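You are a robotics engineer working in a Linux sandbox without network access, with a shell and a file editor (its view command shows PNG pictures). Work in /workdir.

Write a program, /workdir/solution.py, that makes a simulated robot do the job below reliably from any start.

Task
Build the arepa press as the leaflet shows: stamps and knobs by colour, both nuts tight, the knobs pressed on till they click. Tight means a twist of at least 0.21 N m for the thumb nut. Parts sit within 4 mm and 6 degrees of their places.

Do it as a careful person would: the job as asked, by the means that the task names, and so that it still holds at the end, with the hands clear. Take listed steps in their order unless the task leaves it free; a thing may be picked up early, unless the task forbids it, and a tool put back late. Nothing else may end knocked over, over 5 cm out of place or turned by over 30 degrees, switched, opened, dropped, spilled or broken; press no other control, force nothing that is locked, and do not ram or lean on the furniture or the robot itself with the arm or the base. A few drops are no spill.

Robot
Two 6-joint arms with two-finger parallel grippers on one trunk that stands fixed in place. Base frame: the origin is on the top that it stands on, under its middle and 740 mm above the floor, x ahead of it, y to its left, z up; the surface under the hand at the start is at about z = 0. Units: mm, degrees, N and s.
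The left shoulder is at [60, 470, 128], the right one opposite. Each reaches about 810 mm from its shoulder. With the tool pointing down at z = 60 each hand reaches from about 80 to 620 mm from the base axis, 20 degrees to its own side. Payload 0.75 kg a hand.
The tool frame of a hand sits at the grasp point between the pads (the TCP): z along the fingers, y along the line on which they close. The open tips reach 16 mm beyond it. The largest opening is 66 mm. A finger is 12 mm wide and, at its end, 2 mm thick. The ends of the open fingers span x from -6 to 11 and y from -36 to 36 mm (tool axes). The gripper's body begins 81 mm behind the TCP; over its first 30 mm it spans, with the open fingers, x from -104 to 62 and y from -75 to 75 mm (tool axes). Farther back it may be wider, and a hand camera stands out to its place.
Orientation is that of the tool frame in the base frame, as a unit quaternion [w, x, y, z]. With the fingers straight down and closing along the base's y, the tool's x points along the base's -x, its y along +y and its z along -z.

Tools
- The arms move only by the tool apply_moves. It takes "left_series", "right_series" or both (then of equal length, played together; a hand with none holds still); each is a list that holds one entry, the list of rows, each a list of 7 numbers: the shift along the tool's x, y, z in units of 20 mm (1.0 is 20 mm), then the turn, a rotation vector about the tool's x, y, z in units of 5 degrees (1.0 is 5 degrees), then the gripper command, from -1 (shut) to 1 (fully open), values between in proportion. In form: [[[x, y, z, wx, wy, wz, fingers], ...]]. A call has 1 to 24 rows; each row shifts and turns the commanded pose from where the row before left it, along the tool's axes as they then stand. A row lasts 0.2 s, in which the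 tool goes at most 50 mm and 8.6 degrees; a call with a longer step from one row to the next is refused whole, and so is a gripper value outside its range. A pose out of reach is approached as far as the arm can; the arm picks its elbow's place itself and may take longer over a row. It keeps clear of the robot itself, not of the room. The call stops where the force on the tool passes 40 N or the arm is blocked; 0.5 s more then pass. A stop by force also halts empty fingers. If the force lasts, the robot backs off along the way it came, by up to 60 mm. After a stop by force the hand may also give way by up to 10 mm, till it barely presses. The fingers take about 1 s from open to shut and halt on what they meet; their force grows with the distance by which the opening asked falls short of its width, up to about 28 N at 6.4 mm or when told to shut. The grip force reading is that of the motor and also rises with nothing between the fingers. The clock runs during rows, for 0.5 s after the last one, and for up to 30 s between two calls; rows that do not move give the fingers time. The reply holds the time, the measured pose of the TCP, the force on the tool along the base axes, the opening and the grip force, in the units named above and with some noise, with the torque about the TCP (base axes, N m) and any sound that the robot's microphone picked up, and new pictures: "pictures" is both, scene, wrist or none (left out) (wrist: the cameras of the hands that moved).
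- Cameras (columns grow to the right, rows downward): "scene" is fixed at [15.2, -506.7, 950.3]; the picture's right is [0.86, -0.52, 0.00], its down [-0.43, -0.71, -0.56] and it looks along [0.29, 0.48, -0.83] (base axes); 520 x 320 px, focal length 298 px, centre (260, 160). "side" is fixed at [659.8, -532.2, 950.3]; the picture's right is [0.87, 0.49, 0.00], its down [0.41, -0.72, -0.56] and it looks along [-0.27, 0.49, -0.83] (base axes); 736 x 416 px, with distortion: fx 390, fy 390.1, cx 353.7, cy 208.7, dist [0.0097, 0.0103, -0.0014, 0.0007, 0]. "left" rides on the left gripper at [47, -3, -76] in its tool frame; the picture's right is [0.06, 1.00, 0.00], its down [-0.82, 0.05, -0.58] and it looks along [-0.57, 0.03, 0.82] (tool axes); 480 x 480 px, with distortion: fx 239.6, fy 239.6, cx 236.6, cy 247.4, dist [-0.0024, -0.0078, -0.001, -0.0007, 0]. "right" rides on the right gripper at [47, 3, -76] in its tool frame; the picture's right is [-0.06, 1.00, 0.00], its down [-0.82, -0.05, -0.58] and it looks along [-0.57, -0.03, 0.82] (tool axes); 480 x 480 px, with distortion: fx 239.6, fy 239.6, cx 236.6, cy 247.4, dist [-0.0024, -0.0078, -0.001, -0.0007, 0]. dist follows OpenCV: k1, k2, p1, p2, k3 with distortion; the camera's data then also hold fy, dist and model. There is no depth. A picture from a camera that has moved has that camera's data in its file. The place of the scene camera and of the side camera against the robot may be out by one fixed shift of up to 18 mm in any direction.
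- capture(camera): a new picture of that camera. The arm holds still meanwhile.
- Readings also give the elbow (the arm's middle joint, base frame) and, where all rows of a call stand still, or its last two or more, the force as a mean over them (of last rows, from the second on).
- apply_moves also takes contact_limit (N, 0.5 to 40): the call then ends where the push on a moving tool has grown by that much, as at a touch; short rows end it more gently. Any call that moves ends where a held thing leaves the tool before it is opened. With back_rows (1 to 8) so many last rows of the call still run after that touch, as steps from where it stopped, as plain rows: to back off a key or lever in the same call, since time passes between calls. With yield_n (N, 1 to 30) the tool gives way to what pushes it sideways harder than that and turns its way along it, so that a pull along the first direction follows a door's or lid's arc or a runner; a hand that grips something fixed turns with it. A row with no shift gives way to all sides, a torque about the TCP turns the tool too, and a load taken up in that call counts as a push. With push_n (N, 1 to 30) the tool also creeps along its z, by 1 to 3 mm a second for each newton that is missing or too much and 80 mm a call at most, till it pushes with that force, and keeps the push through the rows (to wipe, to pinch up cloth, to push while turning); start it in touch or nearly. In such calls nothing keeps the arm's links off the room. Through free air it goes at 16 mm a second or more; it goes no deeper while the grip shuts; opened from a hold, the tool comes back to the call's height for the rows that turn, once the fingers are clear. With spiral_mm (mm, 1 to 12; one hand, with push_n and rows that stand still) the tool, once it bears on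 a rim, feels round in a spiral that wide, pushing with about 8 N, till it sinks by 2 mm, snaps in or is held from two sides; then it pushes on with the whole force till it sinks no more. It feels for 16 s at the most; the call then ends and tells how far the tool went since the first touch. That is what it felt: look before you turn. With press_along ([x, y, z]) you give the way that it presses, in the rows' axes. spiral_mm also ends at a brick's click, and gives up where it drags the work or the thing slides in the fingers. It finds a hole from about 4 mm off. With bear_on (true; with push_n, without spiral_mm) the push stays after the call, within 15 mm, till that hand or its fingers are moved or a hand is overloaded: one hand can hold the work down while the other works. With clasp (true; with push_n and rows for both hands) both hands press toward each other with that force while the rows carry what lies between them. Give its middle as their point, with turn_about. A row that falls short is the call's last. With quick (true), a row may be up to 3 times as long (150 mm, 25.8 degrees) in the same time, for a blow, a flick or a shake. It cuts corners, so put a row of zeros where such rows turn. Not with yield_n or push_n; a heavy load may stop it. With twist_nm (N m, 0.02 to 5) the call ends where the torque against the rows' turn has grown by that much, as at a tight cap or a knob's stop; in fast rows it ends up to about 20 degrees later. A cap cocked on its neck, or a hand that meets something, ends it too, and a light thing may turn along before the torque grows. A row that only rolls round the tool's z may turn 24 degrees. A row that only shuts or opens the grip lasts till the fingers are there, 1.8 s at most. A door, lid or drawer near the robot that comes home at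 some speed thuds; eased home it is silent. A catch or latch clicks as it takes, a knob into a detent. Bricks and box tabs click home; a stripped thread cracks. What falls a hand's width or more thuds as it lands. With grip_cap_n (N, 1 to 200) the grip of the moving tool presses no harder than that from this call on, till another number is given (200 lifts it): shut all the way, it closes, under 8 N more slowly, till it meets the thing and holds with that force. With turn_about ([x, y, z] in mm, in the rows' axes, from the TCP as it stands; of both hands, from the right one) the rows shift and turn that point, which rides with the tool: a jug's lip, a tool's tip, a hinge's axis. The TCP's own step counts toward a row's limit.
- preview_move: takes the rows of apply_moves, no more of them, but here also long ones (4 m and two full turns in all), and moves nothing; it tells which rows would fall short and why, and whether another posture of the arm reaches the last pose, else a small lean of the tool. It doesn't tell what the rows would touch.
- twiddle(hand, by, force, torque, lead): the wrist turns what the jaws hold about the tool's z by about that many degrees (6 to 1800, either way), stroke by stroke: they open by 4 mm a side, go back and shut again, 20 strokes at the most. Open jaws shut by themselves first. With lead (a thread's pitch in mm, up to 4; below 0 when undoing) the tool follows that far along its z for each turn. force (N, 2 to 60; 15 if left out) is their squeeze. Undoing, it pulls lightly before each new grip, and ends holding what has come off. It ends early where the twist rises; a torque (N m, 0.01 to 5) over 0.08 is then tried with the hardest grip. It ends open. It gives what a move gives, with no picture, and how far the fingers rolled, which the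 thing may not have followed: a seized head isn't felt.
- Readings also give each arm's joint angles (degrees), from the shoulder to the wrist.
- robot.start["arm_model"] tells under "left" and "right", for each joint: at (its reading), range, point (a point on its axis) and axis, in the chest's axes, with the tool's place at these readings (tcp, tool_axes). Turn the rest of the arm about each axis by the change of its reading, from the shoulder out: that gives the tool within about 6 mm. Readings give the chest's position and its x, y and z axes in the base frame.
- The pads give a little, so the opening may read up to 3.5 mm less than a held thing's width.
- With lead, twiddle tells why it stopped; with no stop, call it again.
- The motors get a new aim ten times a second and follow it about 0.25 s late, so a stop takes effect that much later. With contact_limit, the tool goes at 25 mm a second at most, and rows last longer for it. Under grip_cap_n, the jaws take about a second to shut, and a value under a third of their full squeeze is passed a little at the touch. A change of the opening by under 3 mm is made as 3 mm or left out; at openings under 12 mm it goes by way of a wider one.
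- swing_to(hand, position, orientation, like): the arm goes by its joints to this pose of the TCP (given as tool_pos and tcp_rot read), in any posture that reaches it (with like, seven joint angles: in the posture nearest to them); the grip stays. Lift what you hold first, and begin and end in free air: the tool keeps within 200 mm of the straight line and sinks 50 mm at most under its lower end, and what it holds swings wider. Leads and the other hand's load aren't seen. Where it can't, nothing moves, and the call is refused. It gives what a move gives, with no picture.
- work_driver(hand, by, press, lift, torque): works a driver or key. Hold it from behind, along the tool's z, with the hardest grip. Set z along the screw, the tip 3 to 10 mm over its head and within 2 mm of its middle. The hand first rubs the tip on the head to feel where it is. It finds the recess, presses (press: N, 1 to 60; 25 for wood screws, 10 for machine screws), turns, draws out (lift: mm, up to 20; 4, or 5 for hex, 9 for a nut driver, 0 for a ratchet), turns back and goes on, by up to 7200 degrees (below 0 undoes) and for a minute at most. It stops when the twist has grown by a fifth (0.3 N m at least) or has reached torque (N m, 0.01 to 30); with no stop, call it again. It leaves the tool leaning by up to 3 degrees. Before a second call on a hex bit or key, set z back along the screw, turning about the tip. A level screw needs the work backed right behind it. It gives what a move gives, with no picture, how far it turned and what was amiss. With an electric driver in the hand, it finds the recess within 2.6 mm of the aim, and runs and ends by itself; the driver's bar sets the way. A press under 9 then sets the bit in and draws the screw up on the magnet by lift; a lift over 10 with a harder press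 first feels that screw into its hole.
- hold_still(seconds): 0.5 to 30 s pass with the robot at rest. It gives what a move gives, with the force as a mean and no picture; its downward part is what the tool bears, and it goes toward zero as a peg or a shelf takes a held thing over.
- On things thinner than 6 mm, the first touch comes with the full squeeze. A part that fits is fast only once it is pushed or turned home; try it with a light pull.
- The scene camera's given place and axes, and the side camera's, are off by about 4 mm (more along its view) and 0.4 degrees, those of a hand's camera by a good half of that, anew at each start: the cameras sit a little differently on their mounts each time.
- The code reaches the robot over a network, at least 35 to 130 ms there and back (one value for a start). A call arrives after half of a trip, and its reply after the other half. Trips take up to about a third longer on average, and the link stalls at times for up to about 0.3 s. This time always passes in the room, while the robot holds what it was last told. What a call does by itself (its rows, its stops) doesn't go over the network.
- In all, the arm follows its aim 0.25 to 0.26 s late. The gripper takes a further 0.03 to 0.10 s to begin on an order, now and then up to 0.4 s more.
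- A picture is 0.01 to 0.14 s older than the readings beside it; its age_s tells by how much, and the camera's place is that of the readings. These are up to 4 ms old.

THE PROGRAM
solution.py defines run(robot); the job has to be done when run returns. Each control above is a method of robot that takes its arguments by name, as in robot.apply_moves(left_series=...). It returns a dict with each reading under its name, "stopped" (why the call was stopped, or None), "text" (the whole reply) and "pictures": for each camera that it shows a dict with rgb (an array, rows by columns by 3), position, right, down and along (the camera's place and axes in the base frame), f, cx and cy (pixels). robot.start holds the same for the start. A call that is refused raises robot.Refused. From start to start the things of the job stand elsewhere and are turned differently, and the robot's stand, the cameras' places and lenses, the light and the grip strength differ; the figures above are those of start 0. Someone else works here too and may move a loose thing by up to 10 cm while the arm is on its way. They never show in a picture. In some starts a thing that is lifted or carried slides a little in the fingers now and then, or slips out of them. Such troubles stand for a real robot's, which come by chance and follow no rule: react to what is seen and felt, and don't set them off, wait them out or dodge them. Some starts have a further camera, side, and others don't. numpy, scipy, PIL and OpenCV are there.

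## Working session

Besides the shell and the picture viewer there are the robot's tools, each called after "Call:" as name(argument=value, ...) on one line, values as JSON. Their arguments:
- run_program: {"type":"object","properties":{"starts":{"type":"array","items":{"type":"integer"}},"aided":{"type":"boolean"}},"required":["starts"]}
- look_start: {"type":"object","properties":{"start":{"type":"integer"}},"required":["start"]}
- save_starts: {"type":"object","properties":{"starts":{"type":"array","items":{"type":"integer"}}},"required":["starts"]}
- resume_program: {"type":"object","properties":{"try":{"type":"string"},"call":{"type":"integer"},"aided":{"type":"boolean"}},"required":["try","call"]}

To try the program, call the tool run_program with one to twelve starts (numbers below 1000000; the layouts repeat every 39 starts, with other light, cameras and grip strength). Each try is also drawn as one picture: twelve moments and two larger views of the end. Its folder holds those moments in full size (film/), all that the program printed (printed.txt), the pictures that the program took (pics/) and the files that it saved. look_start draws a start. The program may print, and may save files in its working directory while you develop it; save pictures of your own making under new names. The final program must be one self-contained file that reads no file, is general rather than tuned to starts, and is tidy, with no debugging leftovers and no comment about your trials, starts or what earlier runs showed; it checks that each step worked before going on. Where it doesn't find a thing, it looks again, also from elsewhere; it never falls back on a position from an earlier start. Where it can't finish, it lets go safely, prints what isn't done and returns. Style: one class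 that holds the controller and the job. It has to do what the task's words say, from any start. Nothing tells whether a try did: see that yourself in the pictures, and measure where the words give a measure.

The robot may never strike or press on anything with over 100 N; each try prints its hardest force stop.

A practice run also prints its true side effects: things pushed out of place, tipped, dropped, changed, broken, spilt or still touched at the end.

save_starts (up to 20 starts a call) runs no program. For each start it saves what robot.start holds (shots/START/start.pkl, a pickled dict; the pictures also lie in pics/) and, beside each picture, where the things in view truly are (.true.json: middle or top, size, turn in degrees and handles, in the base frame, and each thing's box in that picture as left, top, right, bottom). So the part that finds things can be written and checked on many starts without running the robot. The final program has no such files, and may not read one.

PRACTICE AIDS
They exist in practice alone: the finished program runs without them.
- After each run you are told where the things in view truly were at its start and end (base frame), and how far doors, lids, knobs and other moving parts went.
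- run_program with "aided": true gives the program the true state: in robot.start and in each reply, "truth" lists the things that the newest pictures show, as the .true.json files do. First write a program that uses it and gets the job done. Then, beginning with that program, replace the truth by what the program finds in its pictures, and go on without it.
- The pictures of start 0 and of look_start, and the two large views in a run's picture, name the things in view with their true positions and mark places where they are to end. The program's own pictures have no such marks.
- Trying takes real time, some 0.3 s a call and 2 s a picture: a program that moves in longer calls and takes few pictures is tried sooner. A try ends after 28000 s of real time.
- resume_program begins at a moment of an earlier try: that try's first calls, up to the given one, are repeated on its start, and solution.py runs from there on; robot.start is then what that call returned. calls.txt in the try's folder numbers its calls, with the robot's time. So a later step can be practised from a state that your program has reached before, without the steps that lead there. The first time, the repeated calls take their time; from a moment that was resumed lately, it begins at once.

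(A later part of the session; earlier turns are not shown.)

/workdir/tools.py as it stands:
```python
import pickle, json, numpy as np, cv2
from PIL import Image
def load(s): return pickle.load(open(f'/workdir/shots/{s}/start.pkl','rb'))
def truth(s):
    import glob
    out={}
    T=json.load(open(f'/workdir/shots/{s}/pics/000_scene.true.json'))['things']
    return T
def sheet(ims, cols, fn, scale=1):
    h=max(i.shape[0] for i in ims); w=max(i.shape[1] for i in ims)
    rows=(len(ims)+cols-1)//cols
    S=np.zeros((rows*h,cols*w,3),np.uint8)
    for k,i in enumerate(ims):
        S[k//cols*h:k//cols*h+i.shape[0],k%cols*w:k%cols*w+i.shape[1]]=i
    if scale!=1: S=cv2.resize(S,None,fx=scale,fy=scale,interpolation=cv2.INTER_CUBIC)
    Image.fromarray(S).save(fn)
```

View /workdir/tmp/a.png

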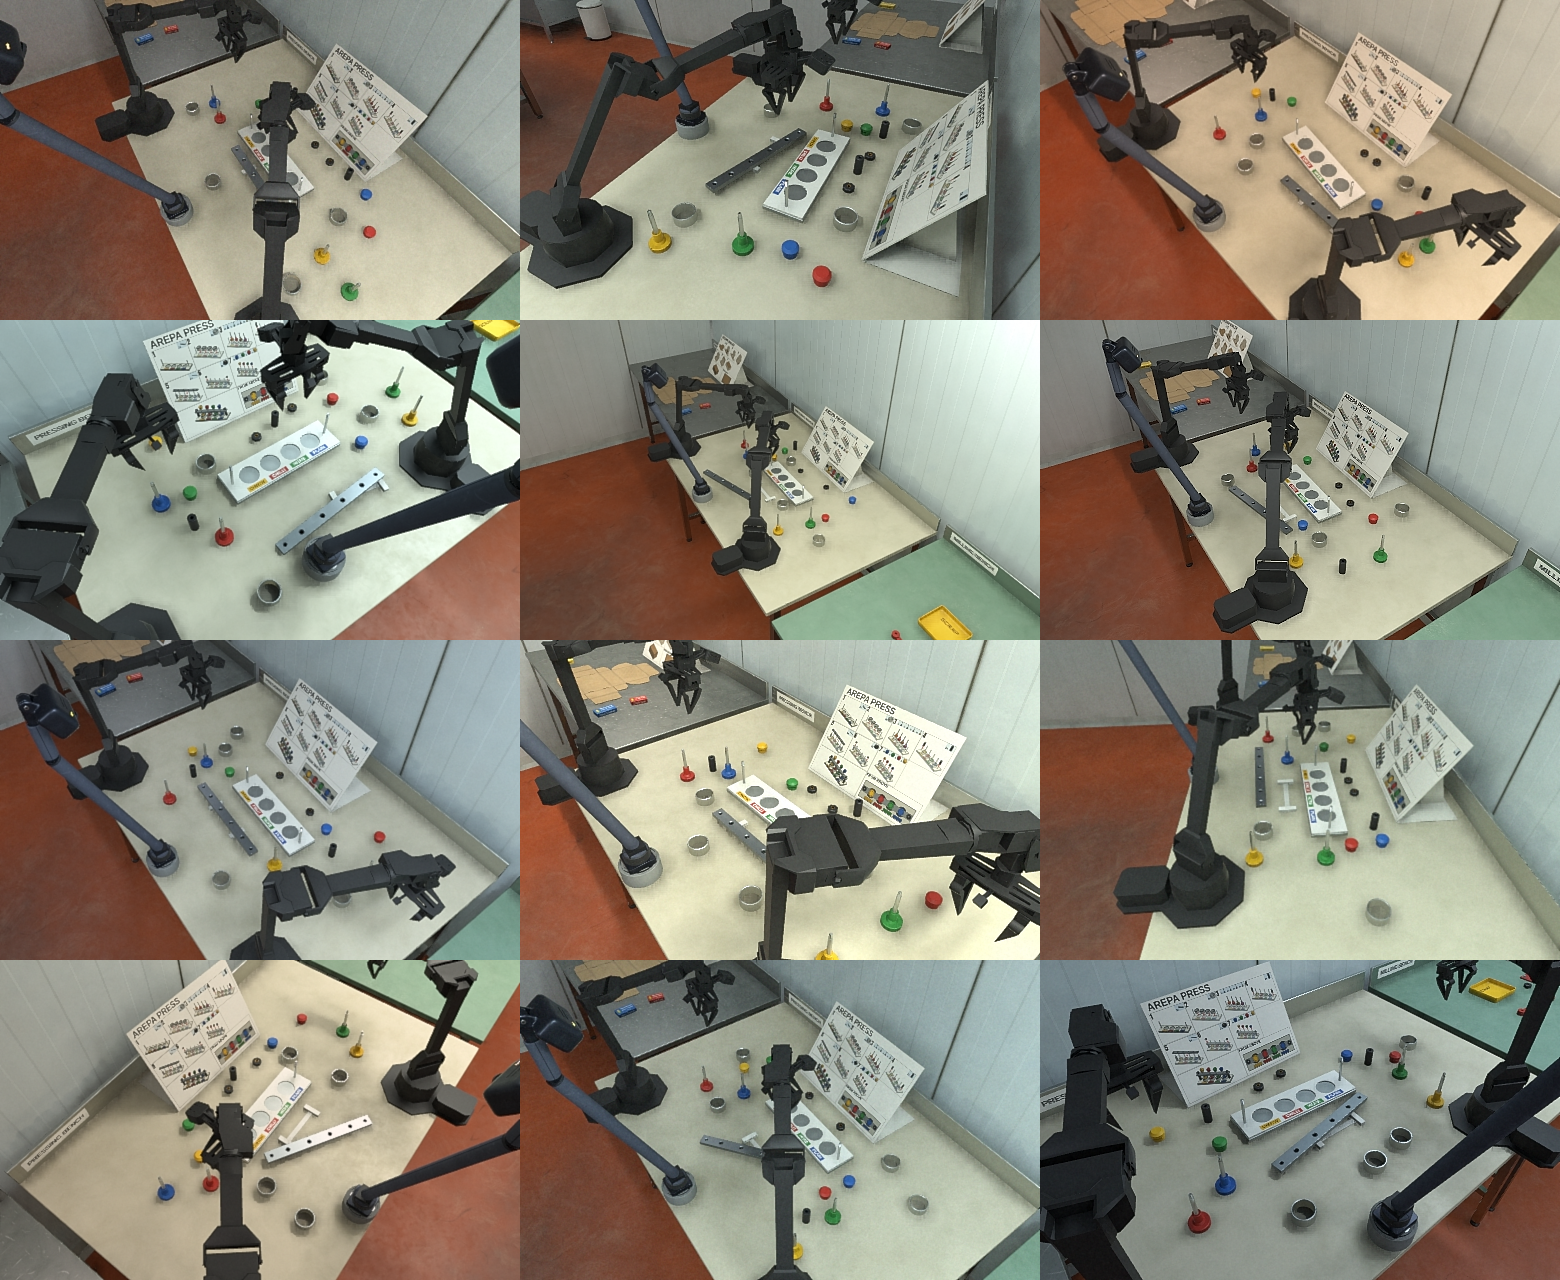

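View /workdir/tmp/b.png

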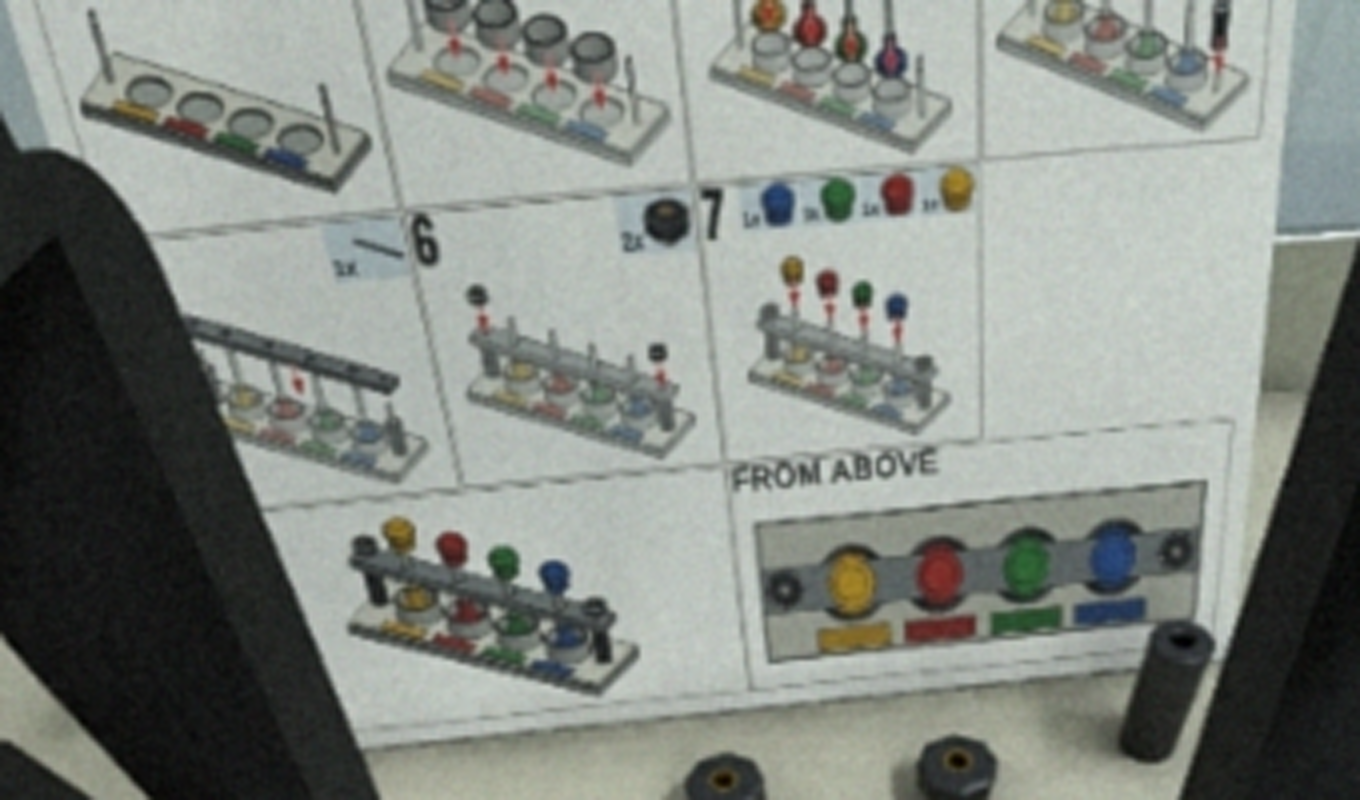

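```bash
cd /workdir; python -c "
from tools import *
for s in range(40):
    T=truth(s); d=load(s)
    bed=[t for t in T if 'bed' in t['name']][0]; br=[t for t in T if 'bridge' in t['name']][0]
    print(s,len(T),'bed',bed['centre'],bed['yaw'],bed['size'],'br',br['centre'],br['yaw'],br['size'], list(d['pictures']).count('side'), d['pictures']['scene']['rgb'].shape[:2], d['pictures']['left']['rgb'].shape[:2], round(d['pictures']['left']['f']),d['arm_model']['left']['point'][0],d['chest position'])
print(set((t['name'],tuple(t['size']),t['tilt']) for s in range(40) for t in truth(s)))
"
python -c "
from tools import *
sheet([load(s)['pictures']['scene']['rgb'] for s in range(12,24)],3,'tmp/a.png')
img=np.full((800,1400,3),255,np.uint8)
col={'ring':(120,120,120),'stamp':(255,0,0),'knob':(0,160,0),'sleeve':(0,0,0),'bed':(0,0,255),'bridge':(255,0,255)}
for s in range(39):
  for t in truth(s):
    k=t['name'].split()[-1]
    x,y,z=t['centre']; p=(int(700-y),int(790-x))
    if k in('bed','bridge'):
        a=np.radians(t['yaw']); u=np.array([-np.sin(a),-np.cos(a)])*180
        cv2.line(img,tuple((p-u).astype(int)),tuple((p+u).astype(int)),col[k],1)
    else: cv2.circle(img,p,6,col[k],-1)
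for x in range(0,800,100): cv2.line(img,(0,790-x),(1400,790-x),(220,220,220)); cv2.putText(img,str(x),(0,790-x),0,.5,(0,0,0))
for y in range(-600,700,100): cv2.line(img,(700-y,0),(700-y,800),(220,220,220)); cv2.putText(img,str(y),(700-y,20),0,.5,(0,0,0))
sheet([img],1,'tmp/b.png')
"
```

```text
0 16 bed [387.0, 14.0, 52.0] -90.0 [364.0, 108.0, 104.0] br [286.0, -50.0, 18.0] -90.0 [360.0, 34.0, 12.0] 1 (320, 520) (480, 480) 240 [60.0, 470.0, -48.0] [-0.1, -0.0, 128.0]
1 16 bed [418.0, -20.0, 52.0] -90.0 [364.0, 108.0, 104.0] br [271.0, -42.0, 18.0] -108.0 [360.0, 34.0, 12.0] 1 (320, 520) (480, 480) 240 [60.0, 470.0, -48.0] [0.0, 0.1, 127.9]
2 16 bed [412.0, -93.0, 52.0] -99.0 [364.0, 108.0, 104.0] br [277.0, -228.0, 18.0] -89.0 [360.0, 34.0, 12.0] 1 (320, 520) (480, 480) 240 [60.0, 470.0, -48.0] [0.0, -0.1, 128.0]
3 16 bed [305.0, -90.0, 52.0] -89.0 [364.0, 108.0, 104.0] br [95.0, -108.0, 17.0] -86.0 [360.0, 34.0, 12.0] 1 (320, 520) (480, 480) 240 [60.0, 470.0, -48.0] [-0.1, -0.0, 128.0]
4 16 bed [418.0, -120.0, 52.0] -90.0 [364.0, 108.0, 104.0] br [150.0, 22.0, 6.0] 109.0 [360.0, 34.0, 12.0] 1 (320, 520) (480, 480) 240 [60.0, 470.0, -48.0] [0.0, 0.0, 128.0]
5 16 bed [424.0, -95.0, 52.0] -92.0 [364.0, 108.0, 104.0] br [212.0, -78.0, 6.0] -79.0 [360.0, 34.0, 12.0] 1 (320, 520) (480, 480) 240 [60.0, 470.0, -48.0] [-0.0, 0.2, 128.2]
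6 16 bed [406.0, -42.0, 52.0] -93.0 [364.0, 108.0, 104.0] br [262.0, 31.0, 18.0] -93.0 [360.0, 34.0, 12.0] 1 (320, 520) (480, 480) 240 [60.0, 470.0, -48.0] [-0.1, -0.0, 128.1]
7 16 bed [407.0, -25.0, 52.0] -87.0 [364.0, 108.0, 104.0] br [272.0, -109.0, 18.0] -86.0 [360.0, 34.0, 12.0] 1 (320, 520) (480, 480) 240 [60.0, 470.0, -48.0] [-0.0, 0.0, 128.1]
8 16 bed [399.0, -138.0, 52.0] -90.0 [364.0, 108.0, 104.0] br [195.0, 10.0, 6.0] -88.0 [360.0, 34.0, 12.0] 1 (320, 520) (480, 480) 240 [60.0, 470.0, -48.0] [0.0, -0.1, 128.0]
9 16 bed [394.0, -98.0, 52.0] -89.0 [364.0, 108.0, 104.0] br [209.0, -115.0, 14.0] -120.0 [360.0, 34.0, 12.0] 1 (320, 520) (480, 480) 240 [60.0, 470.0, -48.0] [-0.0, 0.0, 128.2]
10 16 bed [463.0, -33.0, 52.0] -91.0 [364.0, 108.0, 104.0] br [255.0, -7.0, 14.0] -54.0 [360.0, 34.0, 12.0] 1 (320, 520) (480, 480) 240 [60.0, 470.0, -48.0] [-0.0, -0.2, 127.9]
11 16 bed [440.0, -88.0, 52.0] -94.0 [364.0, 108.0, 104.0] br [307.0, -78.0, 18.0] -80.0 [360.0, 34.0, 12.0] 1 (320, 520) (480, 480) 240 [60.0, 470.0, -48.0] [-0.0, 0.0, 127.9]
12 16 bed [418.0, -120.0, 52.0] -90.0 [364.0, 108.0, 104.0] br [210.0, -101.0, 14.0] 78.0 [360.0, 34.0, 12.0] 1 (320, 520) (480, 480) 240 [60.0, 470.0, -48.0] [-0.1, -0.1, 128.1]
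13 16 bed [411.0, -42.0, 52.0] -94.0 [364.0, 108.0, 104.0] br [231.0, -134.0, 14.0] 67.0 [360.0, 34.0, 12.0] 1 (320, 520) (480, 480) 240 [60.0, 470.0, -48.0] [0.1, -0.1, 128.0]
14 16 bed [394.0, -23.0, 52.0] -91.0 [364.0, 108.0, 104.0] br [291.0, -17.0, 18.0] -92.0 [360.0, 34.0, 12.0] 1 (320, 520) (480, 480) 240 [60.0, 470.0, -48.0] [0.0, 0.2, 128.2]
15 16 bed [423.0, -145.0, 52.0] -90.0 [364.0, 108.0, 104.0] br [214.0, -167.0, 14.0] 124.0 [360.0, 34.0, 12.0] 1 (320, 520) (480, 480) 240 [60.0, 470.0, -48.0] [-0.1, 0.0, 128.1]
16 16 bed [384.0, -125.0, 52.0] -90.0 [364.0, 108.0, 104.0] br [199.0, -117.0, 12.0] 63.0 [360.0, 34.0, 12.0] 1 (320, 520) (480, 480) 240 [60.0, 470.0, -48.0] [0.1, 0.0, 128.0]
17 16 bed [417.0, -145.0, 52.0] -88.0 [364.0, 108.0, 104.0] br [162.0, -150.0, 6.0] -100.0 [360.0, 34.0, 12.0] 1 (320, 520) (480, 480) 240 [60.0, 470.0, -48.0] [-0.2, 0.1, 128.0]
18 16 bed [415.0, -134.0, 52.0] -89.0 [364.0, 108.0, 104.0] br [183.0, -57.0, 6.0] -95.0 [360.0, 34.0, 12.0] 1 (320, 520) (480, 480) 240 [60.0, 470.0, -48.0] [-0.1, 0.2, 128.0]
19 16 bed [404.0, -80.0, 52.0] -93.0 [364.0, 108.0, 104.0] br [135.0, 13.0, 6.0] -91.0 [360.0, 34.0, 12.0] 1 (320, 520) (480, 480) 240 [60.0, 470.0, -48.0] [0.1, 0.1, 127.9]
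20 16 bed [407.0, -96.0, 52.0] -89.0 [364.0, 108.0, 104.0] br [279.0, -75.0, 18.0] -92.0 [360.0, 34.0, 12.0] 1 (320, 520) (480, 480) 240 [60.0, 470.0, -48.0] [-0.0, -0.2, 127.9]
21 16 bed [415.0, -15.0, 52.0] -88.0 [364.0, 108.0, 104.0] br [294.0, -165.0, 18.0] -90.0 [360.0, 34.0, 12.0] 1 (320, 520) (480, 480) 240 [60.0, 470.0, -48.0] [-0.1, -0.1, 127.9]
22 16 bed [421.0, -120.0, 52.0] -89.0 [364.0, 108.0, 104.0] br [146.0, -130.0, 6.0] -97.0 [360.0, 34.0, 12.0] 1 (320, 520) (480, 480) 240 [60.0, 470.0, -48.0] [-0.1, -0.1, 128.3]
23 16 bed [376.0, -131.0, 52.0] -88.0 [364.0, 108.0, 104.0] br [148.0, -44.0, 6.0] 96.0 [360.0, 34.0, 12.0] 1 (320, 520) (480, 480) 240 [60.0, 470.0, -48.0] [-0.0, 0.1, 128.0]
24 16 bed [412.0, -78.0, 52.0] -82.0 [364.0, 108.0, 104.0] br [201.0, -64.0, 14.0] -60.0 [360.0, 34.0, 12.0] 1 (320, 520) (480, 480) 240 [60.0, 470.0, -48.0] [0.0, 0.0, 128.0]
25 16 bed [411.0, 24.0, 52.0] -92.0 [364.0, 108.0, 104.0] br [229.0, 9.0, 14.0] -64.0 [360.0, 34.0, 12.0] 1 (320, 520) (480, 480) 240 [60.0, 470.0, -48.0] [-0.1, 0.3, 128.0]
26 16 bed [409.0, 1.0, 52.0] -96.0 [364.0, 108.0, 104.0] br [161.0, -93.0, 6.0] 94.0 [360.0, 34.0, 12.0] 1 (320, 520) (480, 480) 240 [60.0, 470.0, -48.0] [-0.1, 0.0, 128.2]
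27 16 bed [393.0, -98.0, 52.0] -93.0 [364.0, 108.0, 104.0] br [285.0, -120.0, 18.0] -90.0 [360.0, 34.0, 12.0] 1 (320, 520) (480, 480) 240 [60.0, 470.0, -48.0] [0.3, -0.0, 128.2]
28 16 bed [381.0, 28.0, 52.0] -88.0 [364.0, 108.0, 104.0] br [181.0, 57.0, 16.0] 62.0 [360.0, 34.0, 12.0] 1 (320, 520) (480, 480) 240 [60.0, 470.0, -48.0] [0.1, 0.1, 128.2]
29 16 bed [400.0, -88.0, 52.0] -85.0 [364.0, 108.0, 104.0] br [275.0, -138.0, 18.0] -88.0 [360.0, 34.0, 12.0] 1 (320, 520) (480, 480) 240 [60.0, 470.0, -48.0] [-0.0, -0.1, 127.9]
30 16 bed [312.0, -27.0, 52.0] -91.0 [364.0, 108.0, 104.0] br [191.0, -27.0, 18.0] -90.0 [360.0, 34.0, 12.0] 1 (320, 520) (480, 480) 240 [60.0, 470.0, -48.0] [0.1, 0.2, 128.1]
31 16 bed [326.0, -63.0, 52.0] -87.0 [364.0, 108.0, 104.0] br [134.0, -79.0, 18.0] 90.0 [360.0, 34.0, 12.0] 1 (320, 520) (480, 480) 240 [60.0, 470.0, -48.0] [0.1, 0.0, 128.1]
32 16 bed [358.0, -138.0, 52.0] -89.0 [364.0, 108.0, 104.0] br [239.0, -253.0, 15.0] -97.0 [360.0, 34.0, 12.0] 1 (320, 520) (480, 480) 240 [60.0, 470.0, -48.0] [0.2, -0.0, 128.0]
33 16 bed [368.0, -70.0, 52.0] -90.0 [364.0, 108.0, 104.0] br [278.0, -94.0, 6.0] -91.0 [360.0, 34.0, 12.0] 1 (320, 520) (480, 480) 240 [60.0, 470.0, -48.0] [0.1, -0.0, 128.1]
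34 16 bed [412.0, -32.0, 52.0] -87.0 [364.0, 108.0, 104.0] br [202.0, -115.0, 9.0] 50.0 [360.0, 34.0, 12.0] 1 (320, 520) (480, 480) 240 [60.0, 470.0, -48.0] [0.2, 0.1, 127.9]
35 16 bed [431.0, -107.0, 52.0] -82.0 [364.0, 108.0, 104.0] br [302.0, -152.0, 18.0] -90.0 [360.0, 34.0, 12.0] 1 (320, 520) (480, 480) 240 [60.0, 470.0, -48.0] [0.2, 0.0, 127.9]
36 16 bed [418.0, -20.0, 52.0] -90.0 [364.0, 108.0, 104.0] br [208.0, 29.0, 6.0] -86.0 [360.0, 34.0, 12.0] 1 (320, 520) (480, 480) 240 [60.0, 470.0, -48.0] [0.2, 0.2, 128.1]
37 16 bed [418.0, -20.0, 52.0] -90.0 [364.0, 108.0, 104.0] br [205.0, -19.0, 14.0] 138.0 [360.0, 34.0, 12.0] 1 (320, 520) (480, 480) 240 [60.0, 470.0, -48.0] [0.1, 0.1, 128.1]
38 16 bed [403.0, -79.0, 52.0] -88.0 [364.0, 108.0, 104.0] br [291.0, -67.0, 18.0] -86.0 [360.0, 34.0, 12.0] 1 (320, 520) (480, 480) 240 [60.0, 470.0, -48.0] [0.1, -0.2, 127.9]
39 16 bed [387.0, 14.0, 52.0] -90.0 [364.0, 108.0, 104.0] br [286.0, -50.0, 18.0] -90.0 [360.0, 34.0, 12.0] 1 (320, 520) (480, 480) 240 [60.0, 470.0, -48.0] [0.1, 0.0, 127.8]
{('blue palm knob', (38.0, 38.0, 30.0), 0), ('guide bridge', (360.0, 34.0, 12.0), 4), ('guide bridge', (360.0, 34.0, 12.0), 1), ('blue dough stamp', (48.0, 48.0, 112.0), 0), ('yellow palm knob', (38.0, 38.0, 30.0), 0), ('guide bridge', (360.0, 34.0, 12.0), 31), ('red dough stamp', (48.0, 48.0, 112.0), 0), ('red palm knob', (38.0, 38.0, 30.0), 0), ('guide bridge', (360.0, 34.0, 12.0), 0), ('guide bridge', (360.0, 34.0, 12.0), 3), ('guide bridge', (360.0, 34.0, 12.0), 21), ('mould ring', (56.0, 56.0, 28.0), 0), ('guide bridge', (360.0, 34.0, 12.0), 2), ('guide bridge', (360.0, 34.0, 12.0), 5), ('spacer sleeve', (24.0, 24.0, 55.0), 0), ('yellow dough stamp', (48.0, 48.0, 112.0), 0), ('green dough stamp', (48.0, 48.0, 112.0), 0), ('arepa press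 bed', (364.0, 108.0, 104.0), 0), ('green palm knob', (38.0, 38.0, 30.0), 0)}
```

View /workdir/tmp/a.png

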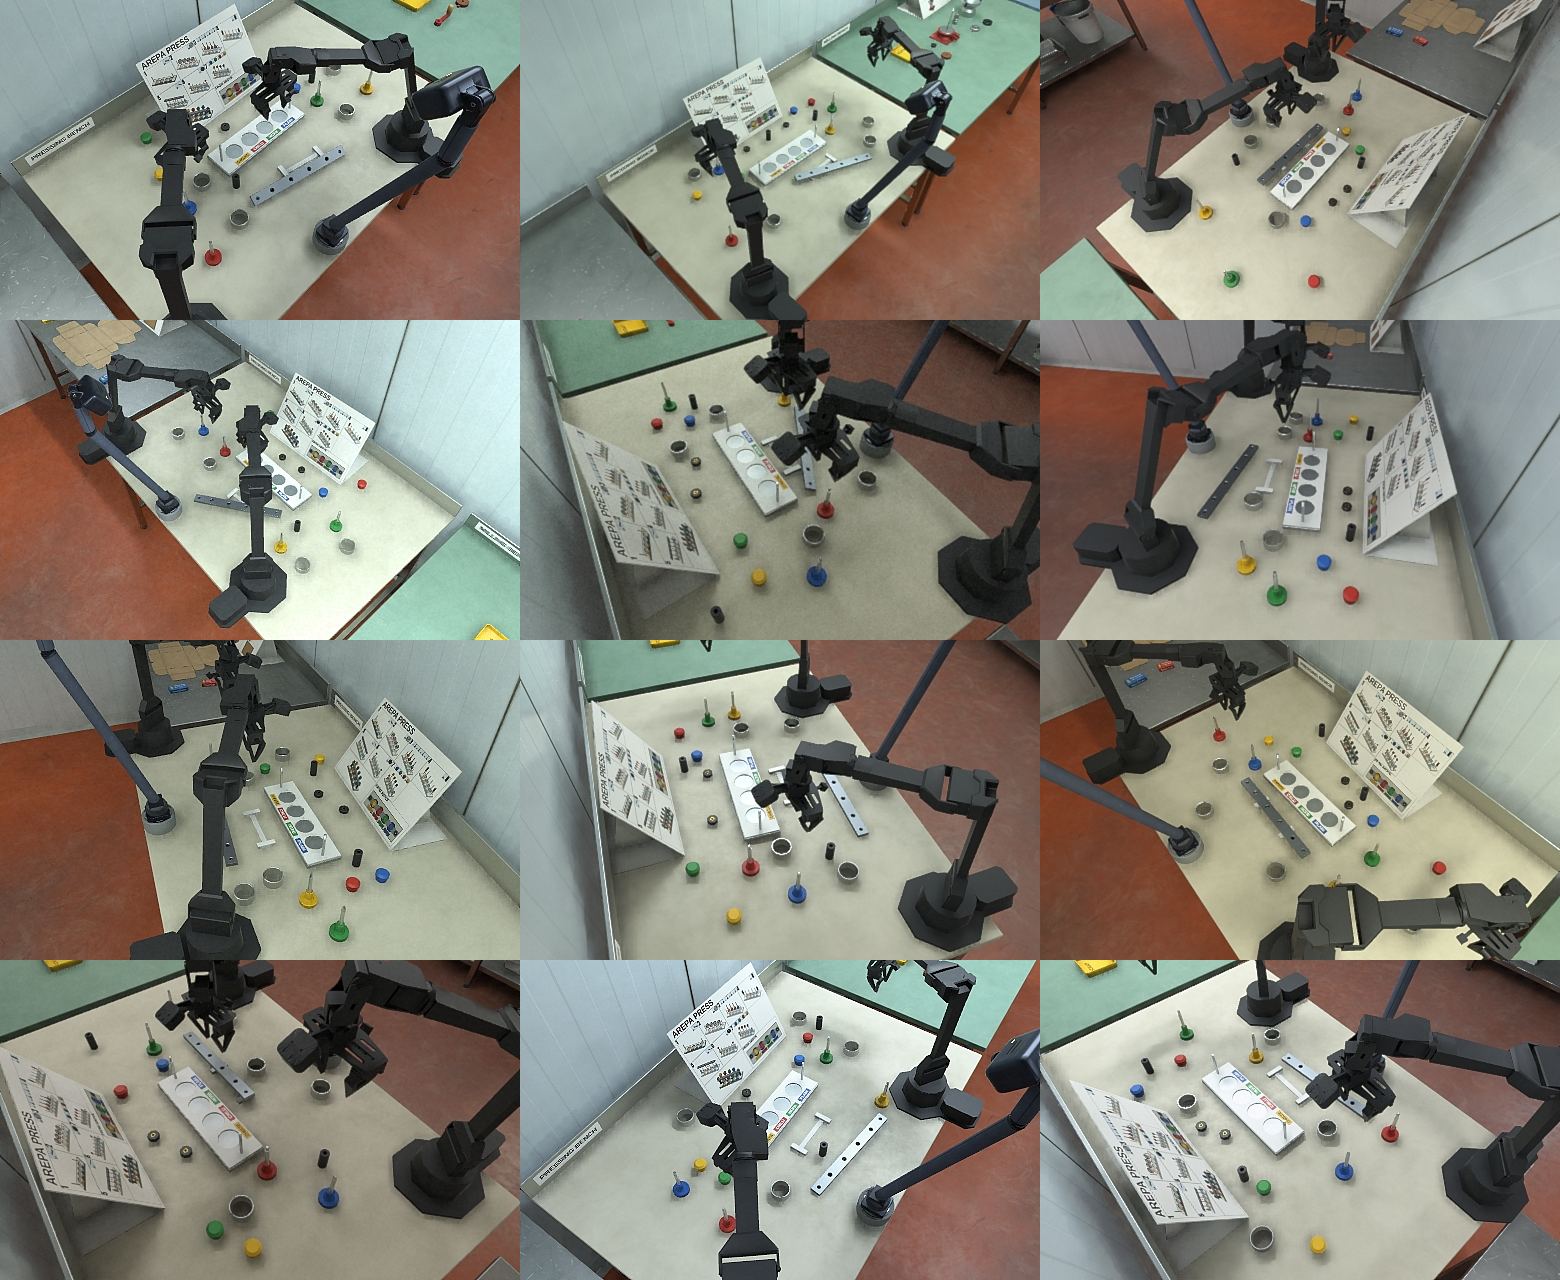

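View /workdir/tmp/b.png

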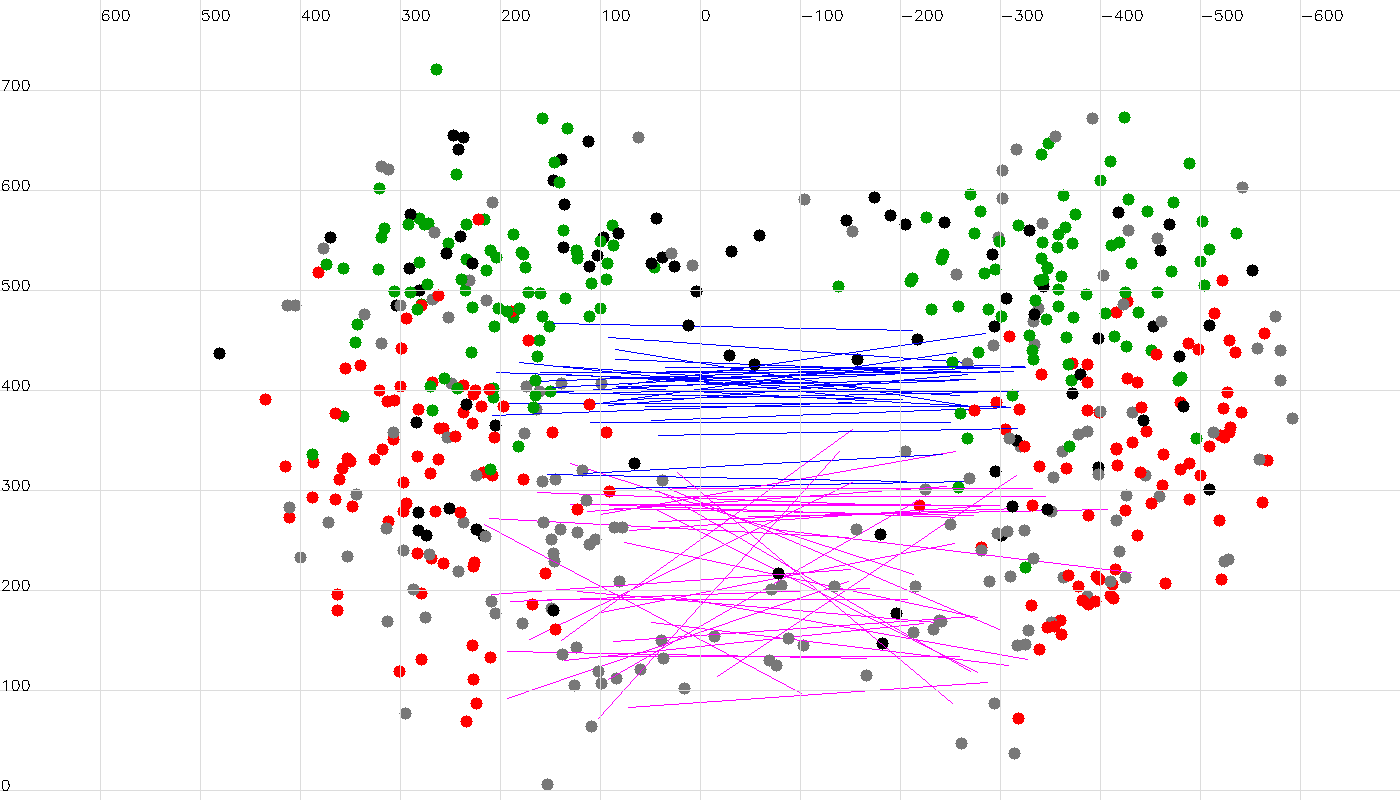

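```bash
cd /workdir; cat > solution.py <<'E'
import numpy as np, pickle, time, os
from scipy.spatial.transform import Rotation as Rot
def Rq(q): return Rot.from_quat([q[1],q[2],q[3],q[0]]).as_matrix()
def down(yaw,pitch=0):
    return Rot.from_euler('z',yaw,degrees=True).as_matrix()@Rot.from_euler('y',pitch,degrees=True).as_matrix()@np.diag([-1.,1,-1])
class C:
    def __init__(s,robot):
        s.r=robot; s.last=robot.start; s.log=[]
        s.cmd={h:(np.array(s.last[h+'_tool_pos']),Rq(s.last[h+'_tcp_rot'])) for h in('left','right')}
        s.g={'left':1,'right':1}
    def go(s,h,p,R,pic='none',step=30,**k):
        p0,R0=s.cmd[h]; p=np.array(p,float)
        rv=Rot.from_matrix(R0.T@R).as_rotvec(degrees=True)
        n=int(max(1,np.ceil(np.linalg.norm(p-p0)/step),np.ceil(np.linalg.norm(rv)/8)))
        rows=[];Rc=R0
        for i in range(n):
            rows.append([*(Rc.T@(p-p0)/n/20),*(rv/n/5),s.g[h]])
            Rc=Rc@Rot.from_rotvec(rv/n,degrees=True).as_matrix()
        rows=[[float(v) for v in r] for r in rows]
        for i in range(0,n,24):
            t=time.time()
            o=s.r.apply_moves(**{h+'_series':[rows[i:i+24]]},pictures=pic if i+24>=n else 'none',**k)
        s.cmd[h]=(p,R); s.last=o
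        e=np.array(o[h+'_tool_pos'])-p
        print(h,np.round(p),'err',e.round(1),Rot.from_matrix(Rq(o[h+'_tcp_rot'])@R.T).as_rotvec(degrees=True).round(1),o[h+'_contact_force'],o['stopped'],o['time_s'],round(time.time()-t,2))
        s.log.append((h,p,R,o))
        return o
def run(robot):
    c=C(robot)
    print(os.getcwd(), os.listdir('.'))
    print([k for k in dir(robot) if not k.startswith('_')])
    print(robot.start['truth'])
    o=c.go('right',[330,-38,215],down(0),'wrist'); print(o['text']); print(o.keys())
    for i in range(3): c.go('right',[330,-38,215],down(0))
    for p,y,pt in [([380,14,160],0,0),([380,14,200],45,0),([380,-30,200],90,0),([380,100,180],90,0),([380,-100,180],-45,0),([380,50,180],-90,0),([300,14,140],0,0),([380,-110,130],0,0),([380,110,130],0,0),([400,14,250],0,30),([290,-50,200],0,30),([280,-50,80],0,0),([280,-160,80],0,0),([480,-60,130],0,0),([520,-60,70],0,0),([520,-60,170],0,0),([560,-190,110],0,0),([570,-280,80],0,0),([440,-293,80],0,0),([440,-293,200],0,0),([300,-366,170],0,0),([230,-366,170],0,-20)]:
        c.go('right',p,down(y,pt),'wrist')
    for d in ([1,0,0],[1,0,0],[1,0,0],[1,0,0],[-1,0,0],[-1,0,0],[-1,0,0],[-1,0,0],[-1,0,0],[-1,0,0],[0,1,0],[0,1,0],[0,1,0],[0,1,0],[0,0,1],[0,0,1],[0,0,1],[0,0,1],[0,0,1],[0,0,1],[0,0,-2],[0,0,-2],[0,0,-2],[0,0,-2]):
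        c.go('right',c.cmd['right'][0]+np.array(d)*2,c.cmd['right'][1])
    t=time.time(); o=robot.capture(camera='scene'); print(time.time()-t,o.keys(),o['text'])
    pickle.dump(c.log,open('log.pkl','wb'))
E
```

```text
(no output)
```

Call:
run_program(starts=[0], aided=true)

```text
start 0: the program ran to its end; ended at 60 s after 51 calls; force stops 0; side effects: none; picture: runs/003_start0/film.png
truly, at the start (base frame, mm): arepa press bed middle [387.0, 14.0, 52.0], turned -90.0 degrees; mould ring middle [194.0, -387.0, 14.0], turned 111.0 degrees; yellow dough stamp middle [322.0, -366.0, 56.0], turned -45.0 degrees; mould ring middle [150.0, 39.0, 14.0], turned -46.0 degrees; red dough stamp middle [308.0, 297.0, 56.0], turned 58.0 degrees; mould ring middle [445.0, -293.0, 14.0], turned 0.0 degrees; green dough stamp middle [327.0, -489.0, 56.0], turned 97.0 degrees; mould ring middle [233.0, 400.0, 14.0], turned 136.0 degrees; blue dough stamp middle [328.0, 387.0, 56.0], turned 92.0 degrees; guide bridge middle [286.0, -50.0, 18.0], turned -90.0 degrees; spacer sleeve middle [641.0, 242.0, 28.0], turned 8.0 degrees; spacer sleeve middle [575.0, -190.0, 28.0], turned -130.0 degrees; yellow palm knob middle [602.0, 321.0, 15.0], turned -96.0 degrees; red palm knob middle [496.0, -386.0, 15.0], turned 80.0 degrees; green palm knob middle [486.0, 279.0, 15.0], turned 55.0 degrees; blue palm knob middle [579.0, -280.0, 15.0], turned 172.0 degrees
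truly, at the end (base frame, mm): arepa press bed middle [387.0, 14.0, 52.0], turned -90.0 degrees; mould ring middle [194.0, -387.0, 14.0], turned 111.0 degrees; yellow dough stamp middle [322.0, -366.0, 56.0], turned -45.0 degrees; mould ring middle [150.0, 39.0, 14.0], turned -46.0 degrees; red dough stamp middle [308.0, 297.0, 56.0], turned 58.0 degrees; mould ring middle [445.0, -293.0, 14.0], turned 0.0 degrees; green dough stamp middle [327.0, -489.0, 56.0], turned 97.0 degrees; mould ring middle [233.0, 400.0, 14.0], turned 136.0 degrees; blue dough stamp middle [328.0, 387.0, 56.0], turned 92.0 degrees; guide bridge middle [286.0, -50.0, 18.0], turned -90.0 degrees; spacer sleeve middle [641.0, 242.0, 28.0], turned 8.0 degrees; spacer sleeve middle [575.0, -190.0, 28.0], turned -130.0 degrees; yellow palm knob middle [602.0, 321.0, 15.0], turned -96.0 degrees; red palm knob middle [496.0, -386.0, 15.0], turned 80.0 degrees; green palm knob middle [486.0, 279.0, 15.0], turned 55.0 degrees; blue palm knob middle [579.0, -280.0, 15.0], turned 172.0 degrees
170.] err [-252.1  -22.6   -5.5] [  1.3  -0.5 -26.6] [-3.6, 1.0, -0.3] None 42.6 0.44
right [ 236. -366.  170.] err [-253.6  -23.    -5.2] [  1.2  -0.7 -26.7] [-7.3, 4.5, 2.1] None 43.4 0.44
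right [ 238. -366.  170.] err [-253.6  -23.3   -4.9] [  1.2  -0.7 -26.7] [-8.7, 4.3, 0.9] None 44.2 0.48
right [ 236. -366.  170.] err [-251.3  -23.3   -5. ] [  1.2  -0.7 -26.7] [-4.4, 1.2, -1.7] None 45.0 0.47
right [ 234. -366.  170.] err [-249.4  -23.4   -5. ] [  1.2  -0.7 -26.7] [3.2, -0.9, -1.6] None 45.8 0.46
right [ 232. -366.  170.] err [-247.6  -23.5   -5.1] [  1.2  -0.7 -26.6] [7.8, -3.9, -3.6] None 46.6 0.43
right [ 230. -366.  170.] err [-247.5  -22.9   -6.3] [  1.2  -0.8 -26.6] [8.2, -4.7, -4.0] None 47.4 0.51
right [ 228. -366.  170.] err [-247.4  -22.3   -5.5] [  1.3  -0.8 -26.5] [7.2, -4.7, -4.3] None 48.1 0.42
right [ 226. -366.  170.] err [-247.8  -20.7   -5.5] [  1.3  -0.9 -26.4] [7.7, -4.1, -5.0] None 48.9 0.42
right [ 226. -364.  170.] err [-247.9  -21.7   -5.3] [  1.2  -0.7 -26.7] [5.9, -5.7, -4.6] None 49.7 0.42
right [ 226. -362.  170.] err [-246.7  -22.5   -5.4] [  1.1  -0.8 -26.7] [4.2, -4.9, -2.6] None 50.5 0.42
right [ 226. -360.  170.] err [-246.2  -22.8   -5. ] [  1.1  -0.7 -26.7] [5.6, -7.1, -4.4] None 51.3 0.41
right [ 226. -358.  170.] err [-245.2  -22.2   -4.2] [  1.1  -0.7 -26.7] [6.8, -6.9, -5.1] None 52.1 0.42
right [ 226. -358.  172.] err [-245.2  -22.1   -5.4] [  1.2  -0.6 -26.7] [4.4, -4.3, -6.1] None 52.9 0.52
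right [ 226. -358.  174.] err [-246.   -21.4   -5. ] [  1.2  -0.6 -26.7] [5.8, -4.2, -6.6] None 53.7 0.43
right [ 226. -358.  176.] err [-245.7  -21.7   -5.8] [  1.1  -0.7 -26.7] [3.8, -4.4, -7.1] None 54.5 0.43
right [ 226. -358.  178.] err [-245.6  -21.6   -6.3] [  1.1  -0.9 -26.7] [3.1, -3.6, -6.4] None 55.3 0.46
right [ 226. -358.  180.] err [-245.7  -20.8   -5.9] [  1.1  -0.8 -26.7] [3.1, -2.8, -6.4] None 56.1 0.47
right [ 226. -358.  182.] err [-245.4  -20.9   -6.1] [  1.1  -0.9 -26.7] [1.9, -2.8, -7.0] None 56.9 0.45
right [ 226. -358.  178.] err [-246.4  -20.3   -2.6] [  1.1  -0.6 -26.7] [-2.3, 0.3, 3.5] None 57.7 0.46
right [ 226. -358.  174.] err [-247.1  -19.7   -1.1] [  1.3  -0.2 -26.5] [0.4, 2.1, 6.0] None 58.5 0.52
right [ 226. -358.  170.] err [-247.   -19.5   -0.8] [  1.5  -0.  -26.5] [-1.2, -1.3, 6.4] None 59.3 0.44
right [ 226. -358.  166.] err [-246.7  -19.3   -1. ] [  1.5  -0.  -26.5] [-1.6, -2.3, 6.3] None 60.1 0.46
0.32895326614379883 dict_keys(['stopped', 'text', 'taken', 'truth', 'pictures']) taken
```

```bash
cd /workdir; ls runs/003_start0 runs/003_start0/pics | head -40; cut -c1-400 runs/003_start0/printed.txt | head -75; head -5 runs/003_start0/calls.txt
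```

```text
runs/003_start0:
calls.txt
film
film.png
log.pkl
pics
printed.txt
solution.py

runs/003_start0/pics:
000_left.json
000_left.png
000_right.json
000_right.png
000_scene.json
000_scene.png
000_side.json
000_side.png
001_right.json
001_right.png
005_right.json
005_right.png
006_right.json
006_right.png
008_right.json
008_right.png
009_right.json
009_right.png
010_right.json
010_right.png
012_right.json
012_right.png
013_right.json
013_right.png
014_right.json
014_right.png
016_right.json
016_right.png
017_right.json
017_right.png
/workdir/runs/003_start0 ['.link', 'solution.py', 'printed.txt', 'pics']
['Refused', 'start']
[{'name': 'arepa press bed', 'centre': [387.0, 14.0, 52.0], 'size': [364.0, 108.0, 104.0], 'yaw': -90.0, 'tilt': 0, 'foot_top_z': [0.0, 104.0]}, {'name': 'mould ring', 'centre': [194.0, -387.0, 14.0], 'size': [56.0, 56.0, 28.0], 'yaw': 111.0, 'tilt': 0, 'foot_top_z': [0.0, 28.0]}, {'name': 'yellow dough stamp', 'centre': [322.0, -366.0, 56.0], 'size': [48.0, 48.0, 112.0], 'yaw': -45.0, 'tilt': 0, 
right [330. -38. 215.] err [  3.3   1.6 -12.4] [-1.3  0.8  0. ] [15.7, 23.5, 9.5] None 0.8 0.91
time_s: 0.8
left_tool_pos: [413.6, 348.1, 249.3]
left_tcp_rot: [-0.005, 0.0, 1.0, 0.002]
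left_contact_force: [-4.8, 1.1, -5.1]
left_wrist_torque: [-0.05, -0.36, 0.05]
left_opening: 66.1
left_gripper_force: 0.0
left_joint angles: [19.0, 3.4, 0.0, 81.8, 0.1, 95.5, 19.0]
left_elbow: [132.9, 445.0, 424.0]
right_tool_pos: [333.3, -36.4, 202.6]
right_tcp_rot: [-0.007, 0.0, 1.0, -0.011]
right_contact_force: [15.7, 23.5, 9.5]
right_wrist_torque: [-0.23, 0.04, 0.0]
right_opening: 66.1
right_gripper_force: 0.0
right_joint angles: [57.8, 36.3, 0.0, 40.7, 0.0, 104.6, 57.7]
right_elbow: [180.1, -279.1, 335.2]
right joints allow a turn about the tool's z of: [110.0, -230.0]
chest position: [-0.1, -0.0, 128.0]
chest axes: [[1.0, 0.0, 0.0], [0.0, 1.0, 0.0], [0.0, 0.0, 1.0]]
dict_keys(['stopped', 'text', 'time_s', 'left_tool_pos', 'left_tcp_rot', 'left_contact_force', 'left_wrist_torque', 'left_opening', 'left_gripper_force', 'left_joint angles', 'left_elbow', 'right_tool_pos', 'right_tcp_rot', 'right_contact_force', 'right_wrist_torque', 'right_opening', 'right_gripper_force', 'right_joint angles', 'right_elbow', "right joints allow a turn about the tool's z of", 'ch
right [330. -38. 215.] err [  2.6   1.1 -13. ] [-1.3  0.8  0. ] [16.0, 25.0, 9.2] None 1.6 0.44
right [330. -38. 215.] err [  2.6   1.1 -13. ] [-1.3  0.8  0. ] [15.0, 24.9, 9.1] None 2.4 0.45
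right [330. -38. 215.] err [  2.6   1.1 -13. ] [-1.3  0.8  0. ] [15.8, 24.7, 9.4] None 3.2 0.43
right [380.  14. 160.] err [-23.1 -22.7  28.1] [ 0.3 -0.2 -0.2] [-3.5, -5.4, -0.2] None 4.4 1.21
right [380.  14. 200.] err [-22.8 -22.8 -11.8] [  0.4  -0.1 -41.3] [-0.2, 1.0, 1.4] None 5.2 0.91
right [380. -30. 200.] err [-49.1 -11.5 -27. ] [ -1.2   0.2 -41.9] [13.4, 20.5, 5.7] None 7.0 1.56
right [380. 100. 180.] err [ -21.5 -108.4    1.6] [  0.    0.  -41.6] [-7.9, -11.1, -2.4] None 8.1 1.12
right [ 380. -100.  180.] err [-150.9  -57.3   -4.6] [ -0.7  -0.1 -40.9] [7.4, 13.2, 3.6] None 12.1 2.8
right [380.  50. 180.] err [ -86.2 -134.6    2.7] [  0.9  -0.2 -26.5] [-8.2, -13.3, -6.2] None 13.7 1.47
right [300.  14. 140.] err [-89.2 -90.4  -7.1] [ -0.8  -0.1 -27.2] [5.5, 14.9, 1.3] None 16.8 2.09
right [ 380. -110.  130.] err [-156.1 -112.3   -2.9] [  0.    0.1 -26.9] [6.1, 9.8, 1.5] None 18.4 1.3
right [380. 110. 130.] err [ -54.1 -140.2    2.3] [  0.7  -0.1 -26.8] [-9.9, -17.4, -5.6] None 20.6 1.67
right [400.  14. 250.] err [ -93.9 -133.6   -9.3] [ -0.4   0.2 -27.1] [12.6, 12.0, 3.7] None 22.4 1.39
right [290. -50. 200.] err [-113.7  -77.1   -4.8] [ -0.2   0.2 -26.8] [8.6, 10.9, 3.7] None 24.1 1.31
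right [280. -50.  80.] err [-114.8  -74.5    7.4] [  1.5   0.  -27. ] [0.9, 1.1, 5.5] None 25.7 1.29
right [ 280. -160.   80.] err [-165.2  -60.9   -4. ] [ -0.1  -0.2 -26.9] [3.0, 11.7, 0.0] None 27.1 1.18
right [480. -60. 130.] err [-146.4 -165.7    1.7] [  0.9  -0.1 -26.9] [-9.4, -7.2, -4.1] None 29.3 1.66
right [520. -60.  70.] err [-147.  -178.8    5.2] [  1.3  -0.3 -26.8] [1.5, 2.1, 6.0] None 30.5 1.13
right [520. -60. 170.] err [-148.5 -180.4  -13.4] [ -0.5   1.4 -26.7] [-0.3, -0.2, -7.6] None 31.9 1.25
right [ 560. -190.  110.] err [-210.6 -182.4   -3.7] [  0.3   1.2 -26.8] [11.6, 4.6, 0.4] None 33.5 1.32
right [ 570. -280.   80.] err [-252.1 -176.8   -6.4] [  0.9   1.3 -26.8] [11.2, 1.1, 0.2] None 34.9 1.16
right [ 440. -293.   80.] err [-237.7 -118.8   -2. ] [  1.3   0.2 -27. ] [10.3, 2.5, -0.7] None 36.5 1.28
right [ 440. -293.  200.] err [-240.8 -122.5   -8.9] [  0.8   0.9 -26.9] [0.4, 2.1, -7.7] None 37.9 1.21
right [ 300. -366.  170.] err [-257.5  -53.1   -2.1] [  2.    0.1 -27.7] [0.0, -6.4, 5.1] None 39.8 1.42
right [ 230. -366.  170.] err [-248.9  -24.1   -5.6] [  1.4  -0.2 -26.5] [4.4, -5.2, -6.8] None 41.0 1.11
right [ 232. -366.  170.] err [-251.5  -23.4   -5.7] [  1.3  -0.4 -26.7] [1.6, -2.9, -2.4] None 41.8 0.45
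right [ 234. -366.  170.] err [-252.1  -22.6   -5.5] [  1.3  -0.5 -26.6] [-3.6, 1.0, -0.3] None 42.6 0.44
right [ 236. -366.  170.] err [-253.6  -23.    -5.2] [  1.2  -0.7 -26.7] [-7.3, 4.5, 2.1] None 43.4 0.44
right [ 238. -366.  170.] err [-253.6  -23.3   -4.9] [  1.2  -0.7 -26.7] [-8.7, 4.3, 0.9] None 44.2 0.48
right [ 236. -366.  170.] err [-251.3  -23.3   -5. ] [  1.2  -0.7 -26.7] [-4.4, 1.2, -1.7] None 45.0 0.47
right [ 234. -366.  170.] err [-249.4  -23.4   -5. ] [  1.2  -0.7 -26.7] [3.2, -0.9, -1.6] None 45.8 0.46
right [ 232. -366.  170.] err [-247.6  -23.5   -5.1] [  1.2  -0.7 -26.6] [7.8, -3.9, -3.6] None 46.6 0.43
right [ 230. -366.  170.] err [-247.5  -22.9   -6.3] [  1.2  -0.8 -26.6] [8.2, -4.7, -4.0] None 47.4 0.51
right [ 228. -366.  170.] err [-247.4  -22.3   -5.5] [  1.3  -0.8 -26.5] [7.2, -4.7, -4.3] None 48.1 0.42
right [ 226. -366.  170.] err [-247.8  -20.7   -5.5] [  1.3  -0.9 -26.4] [7.7, -4.1, -5.0] None 48.9 0.42
right [ 226. -364.  170.] err [-247.9  -21.7   -5.3] [  1.2  -0.7 -26.7] [5.9, -5.7, -4.6] None 49.7 0.42
right [ 226. -362.  170.] err [-246.7  -22.5   -5.4] [  1.1  -0.8 -26.7] [4.2, -4.9, -2.6] None 50.5 0.42
right [ 226. -360.  170.] err [-246.2  -22.8   -5. ] [  1.1  -0.7 -26.7] [5.6, -7.1, -4.4] None 51.3 0.41
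right [ 226. -358.  170.] err [-245.2  -22.2   -4.2] [  1.1  -0.7 -26.7] [6.8, -6.9, -5.1] None 52.1 0.42
right [ 226. -358.  172.] err [-245.2  -22.1   -5.4] [  1.2  -0.6 -26.7] [4.4, -4.3, -6.1] None 52.9 0.52
right [ 226. -358.  174.] err [-246.   -21.4   -5. ] [  1.2  -0.6 -26.7] [5.8, -4.2, -6.6] None 53.7 0.43
right [ 226. -358.  176.] err [-245.7  -21.7   -5.8] [  1.1  -0.7 -26.7] [3.8, -4.4, -7.1] None 54.5 0.43
right [ 226. -358.  178.] err [-245.6  -21.6   -6.3] [  1.1  -0.9 -26.7] [3.1, -3.6, -6.4] None 55.3 0.46
right [ 226. -358.  180.] err [-245.7  -20.8   -5.9] [  1.1  -0.8 -26.7] [3.1, -2.8, -6.4] None 56.1 0.47
right [ 226. -358.  182.] err [-245.4  -20.9   -6.1] [  1.1  -0.9 -26.7] [1.9, -2.8, -7.0] None 56.9 0.45
right [ 226. -358.  178.] err [-246.4  -20.3   -2.6] [  1.1  -0.6 -26.7] [-2.3, 0.3, 3.5] None 57.7 0.46
right [ 226. -358.  174.] err [-247.1  -19.7   -1.1] [  1.3  -0.2 -26.5] [0.4, 2.1, 6.0] None 58.5 0.52
right [ 226. -358.  170.] err [-247.   -19.5   -0.8] [  1.5  -0.  -26.5] [-1.2, -1.3, 6.4] None 59.3 0.44
right [ 226. -358.  166.] err [-246.7  -19.3   -1. ] [  1.5  -0.  -26.5] [-1.6, -2.3, 6.3] None 60.1 0.46
0.32895326614379883 dict_keys(['stopped', 'text', 'taken', 'truth', 'pictures']) taken
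1 0.8 s apply_moves
2 1.6 s apply_moves
3 2.4 s apply_moves
4 3.2 s apply_moves
5 4.4 s apply_moves
```

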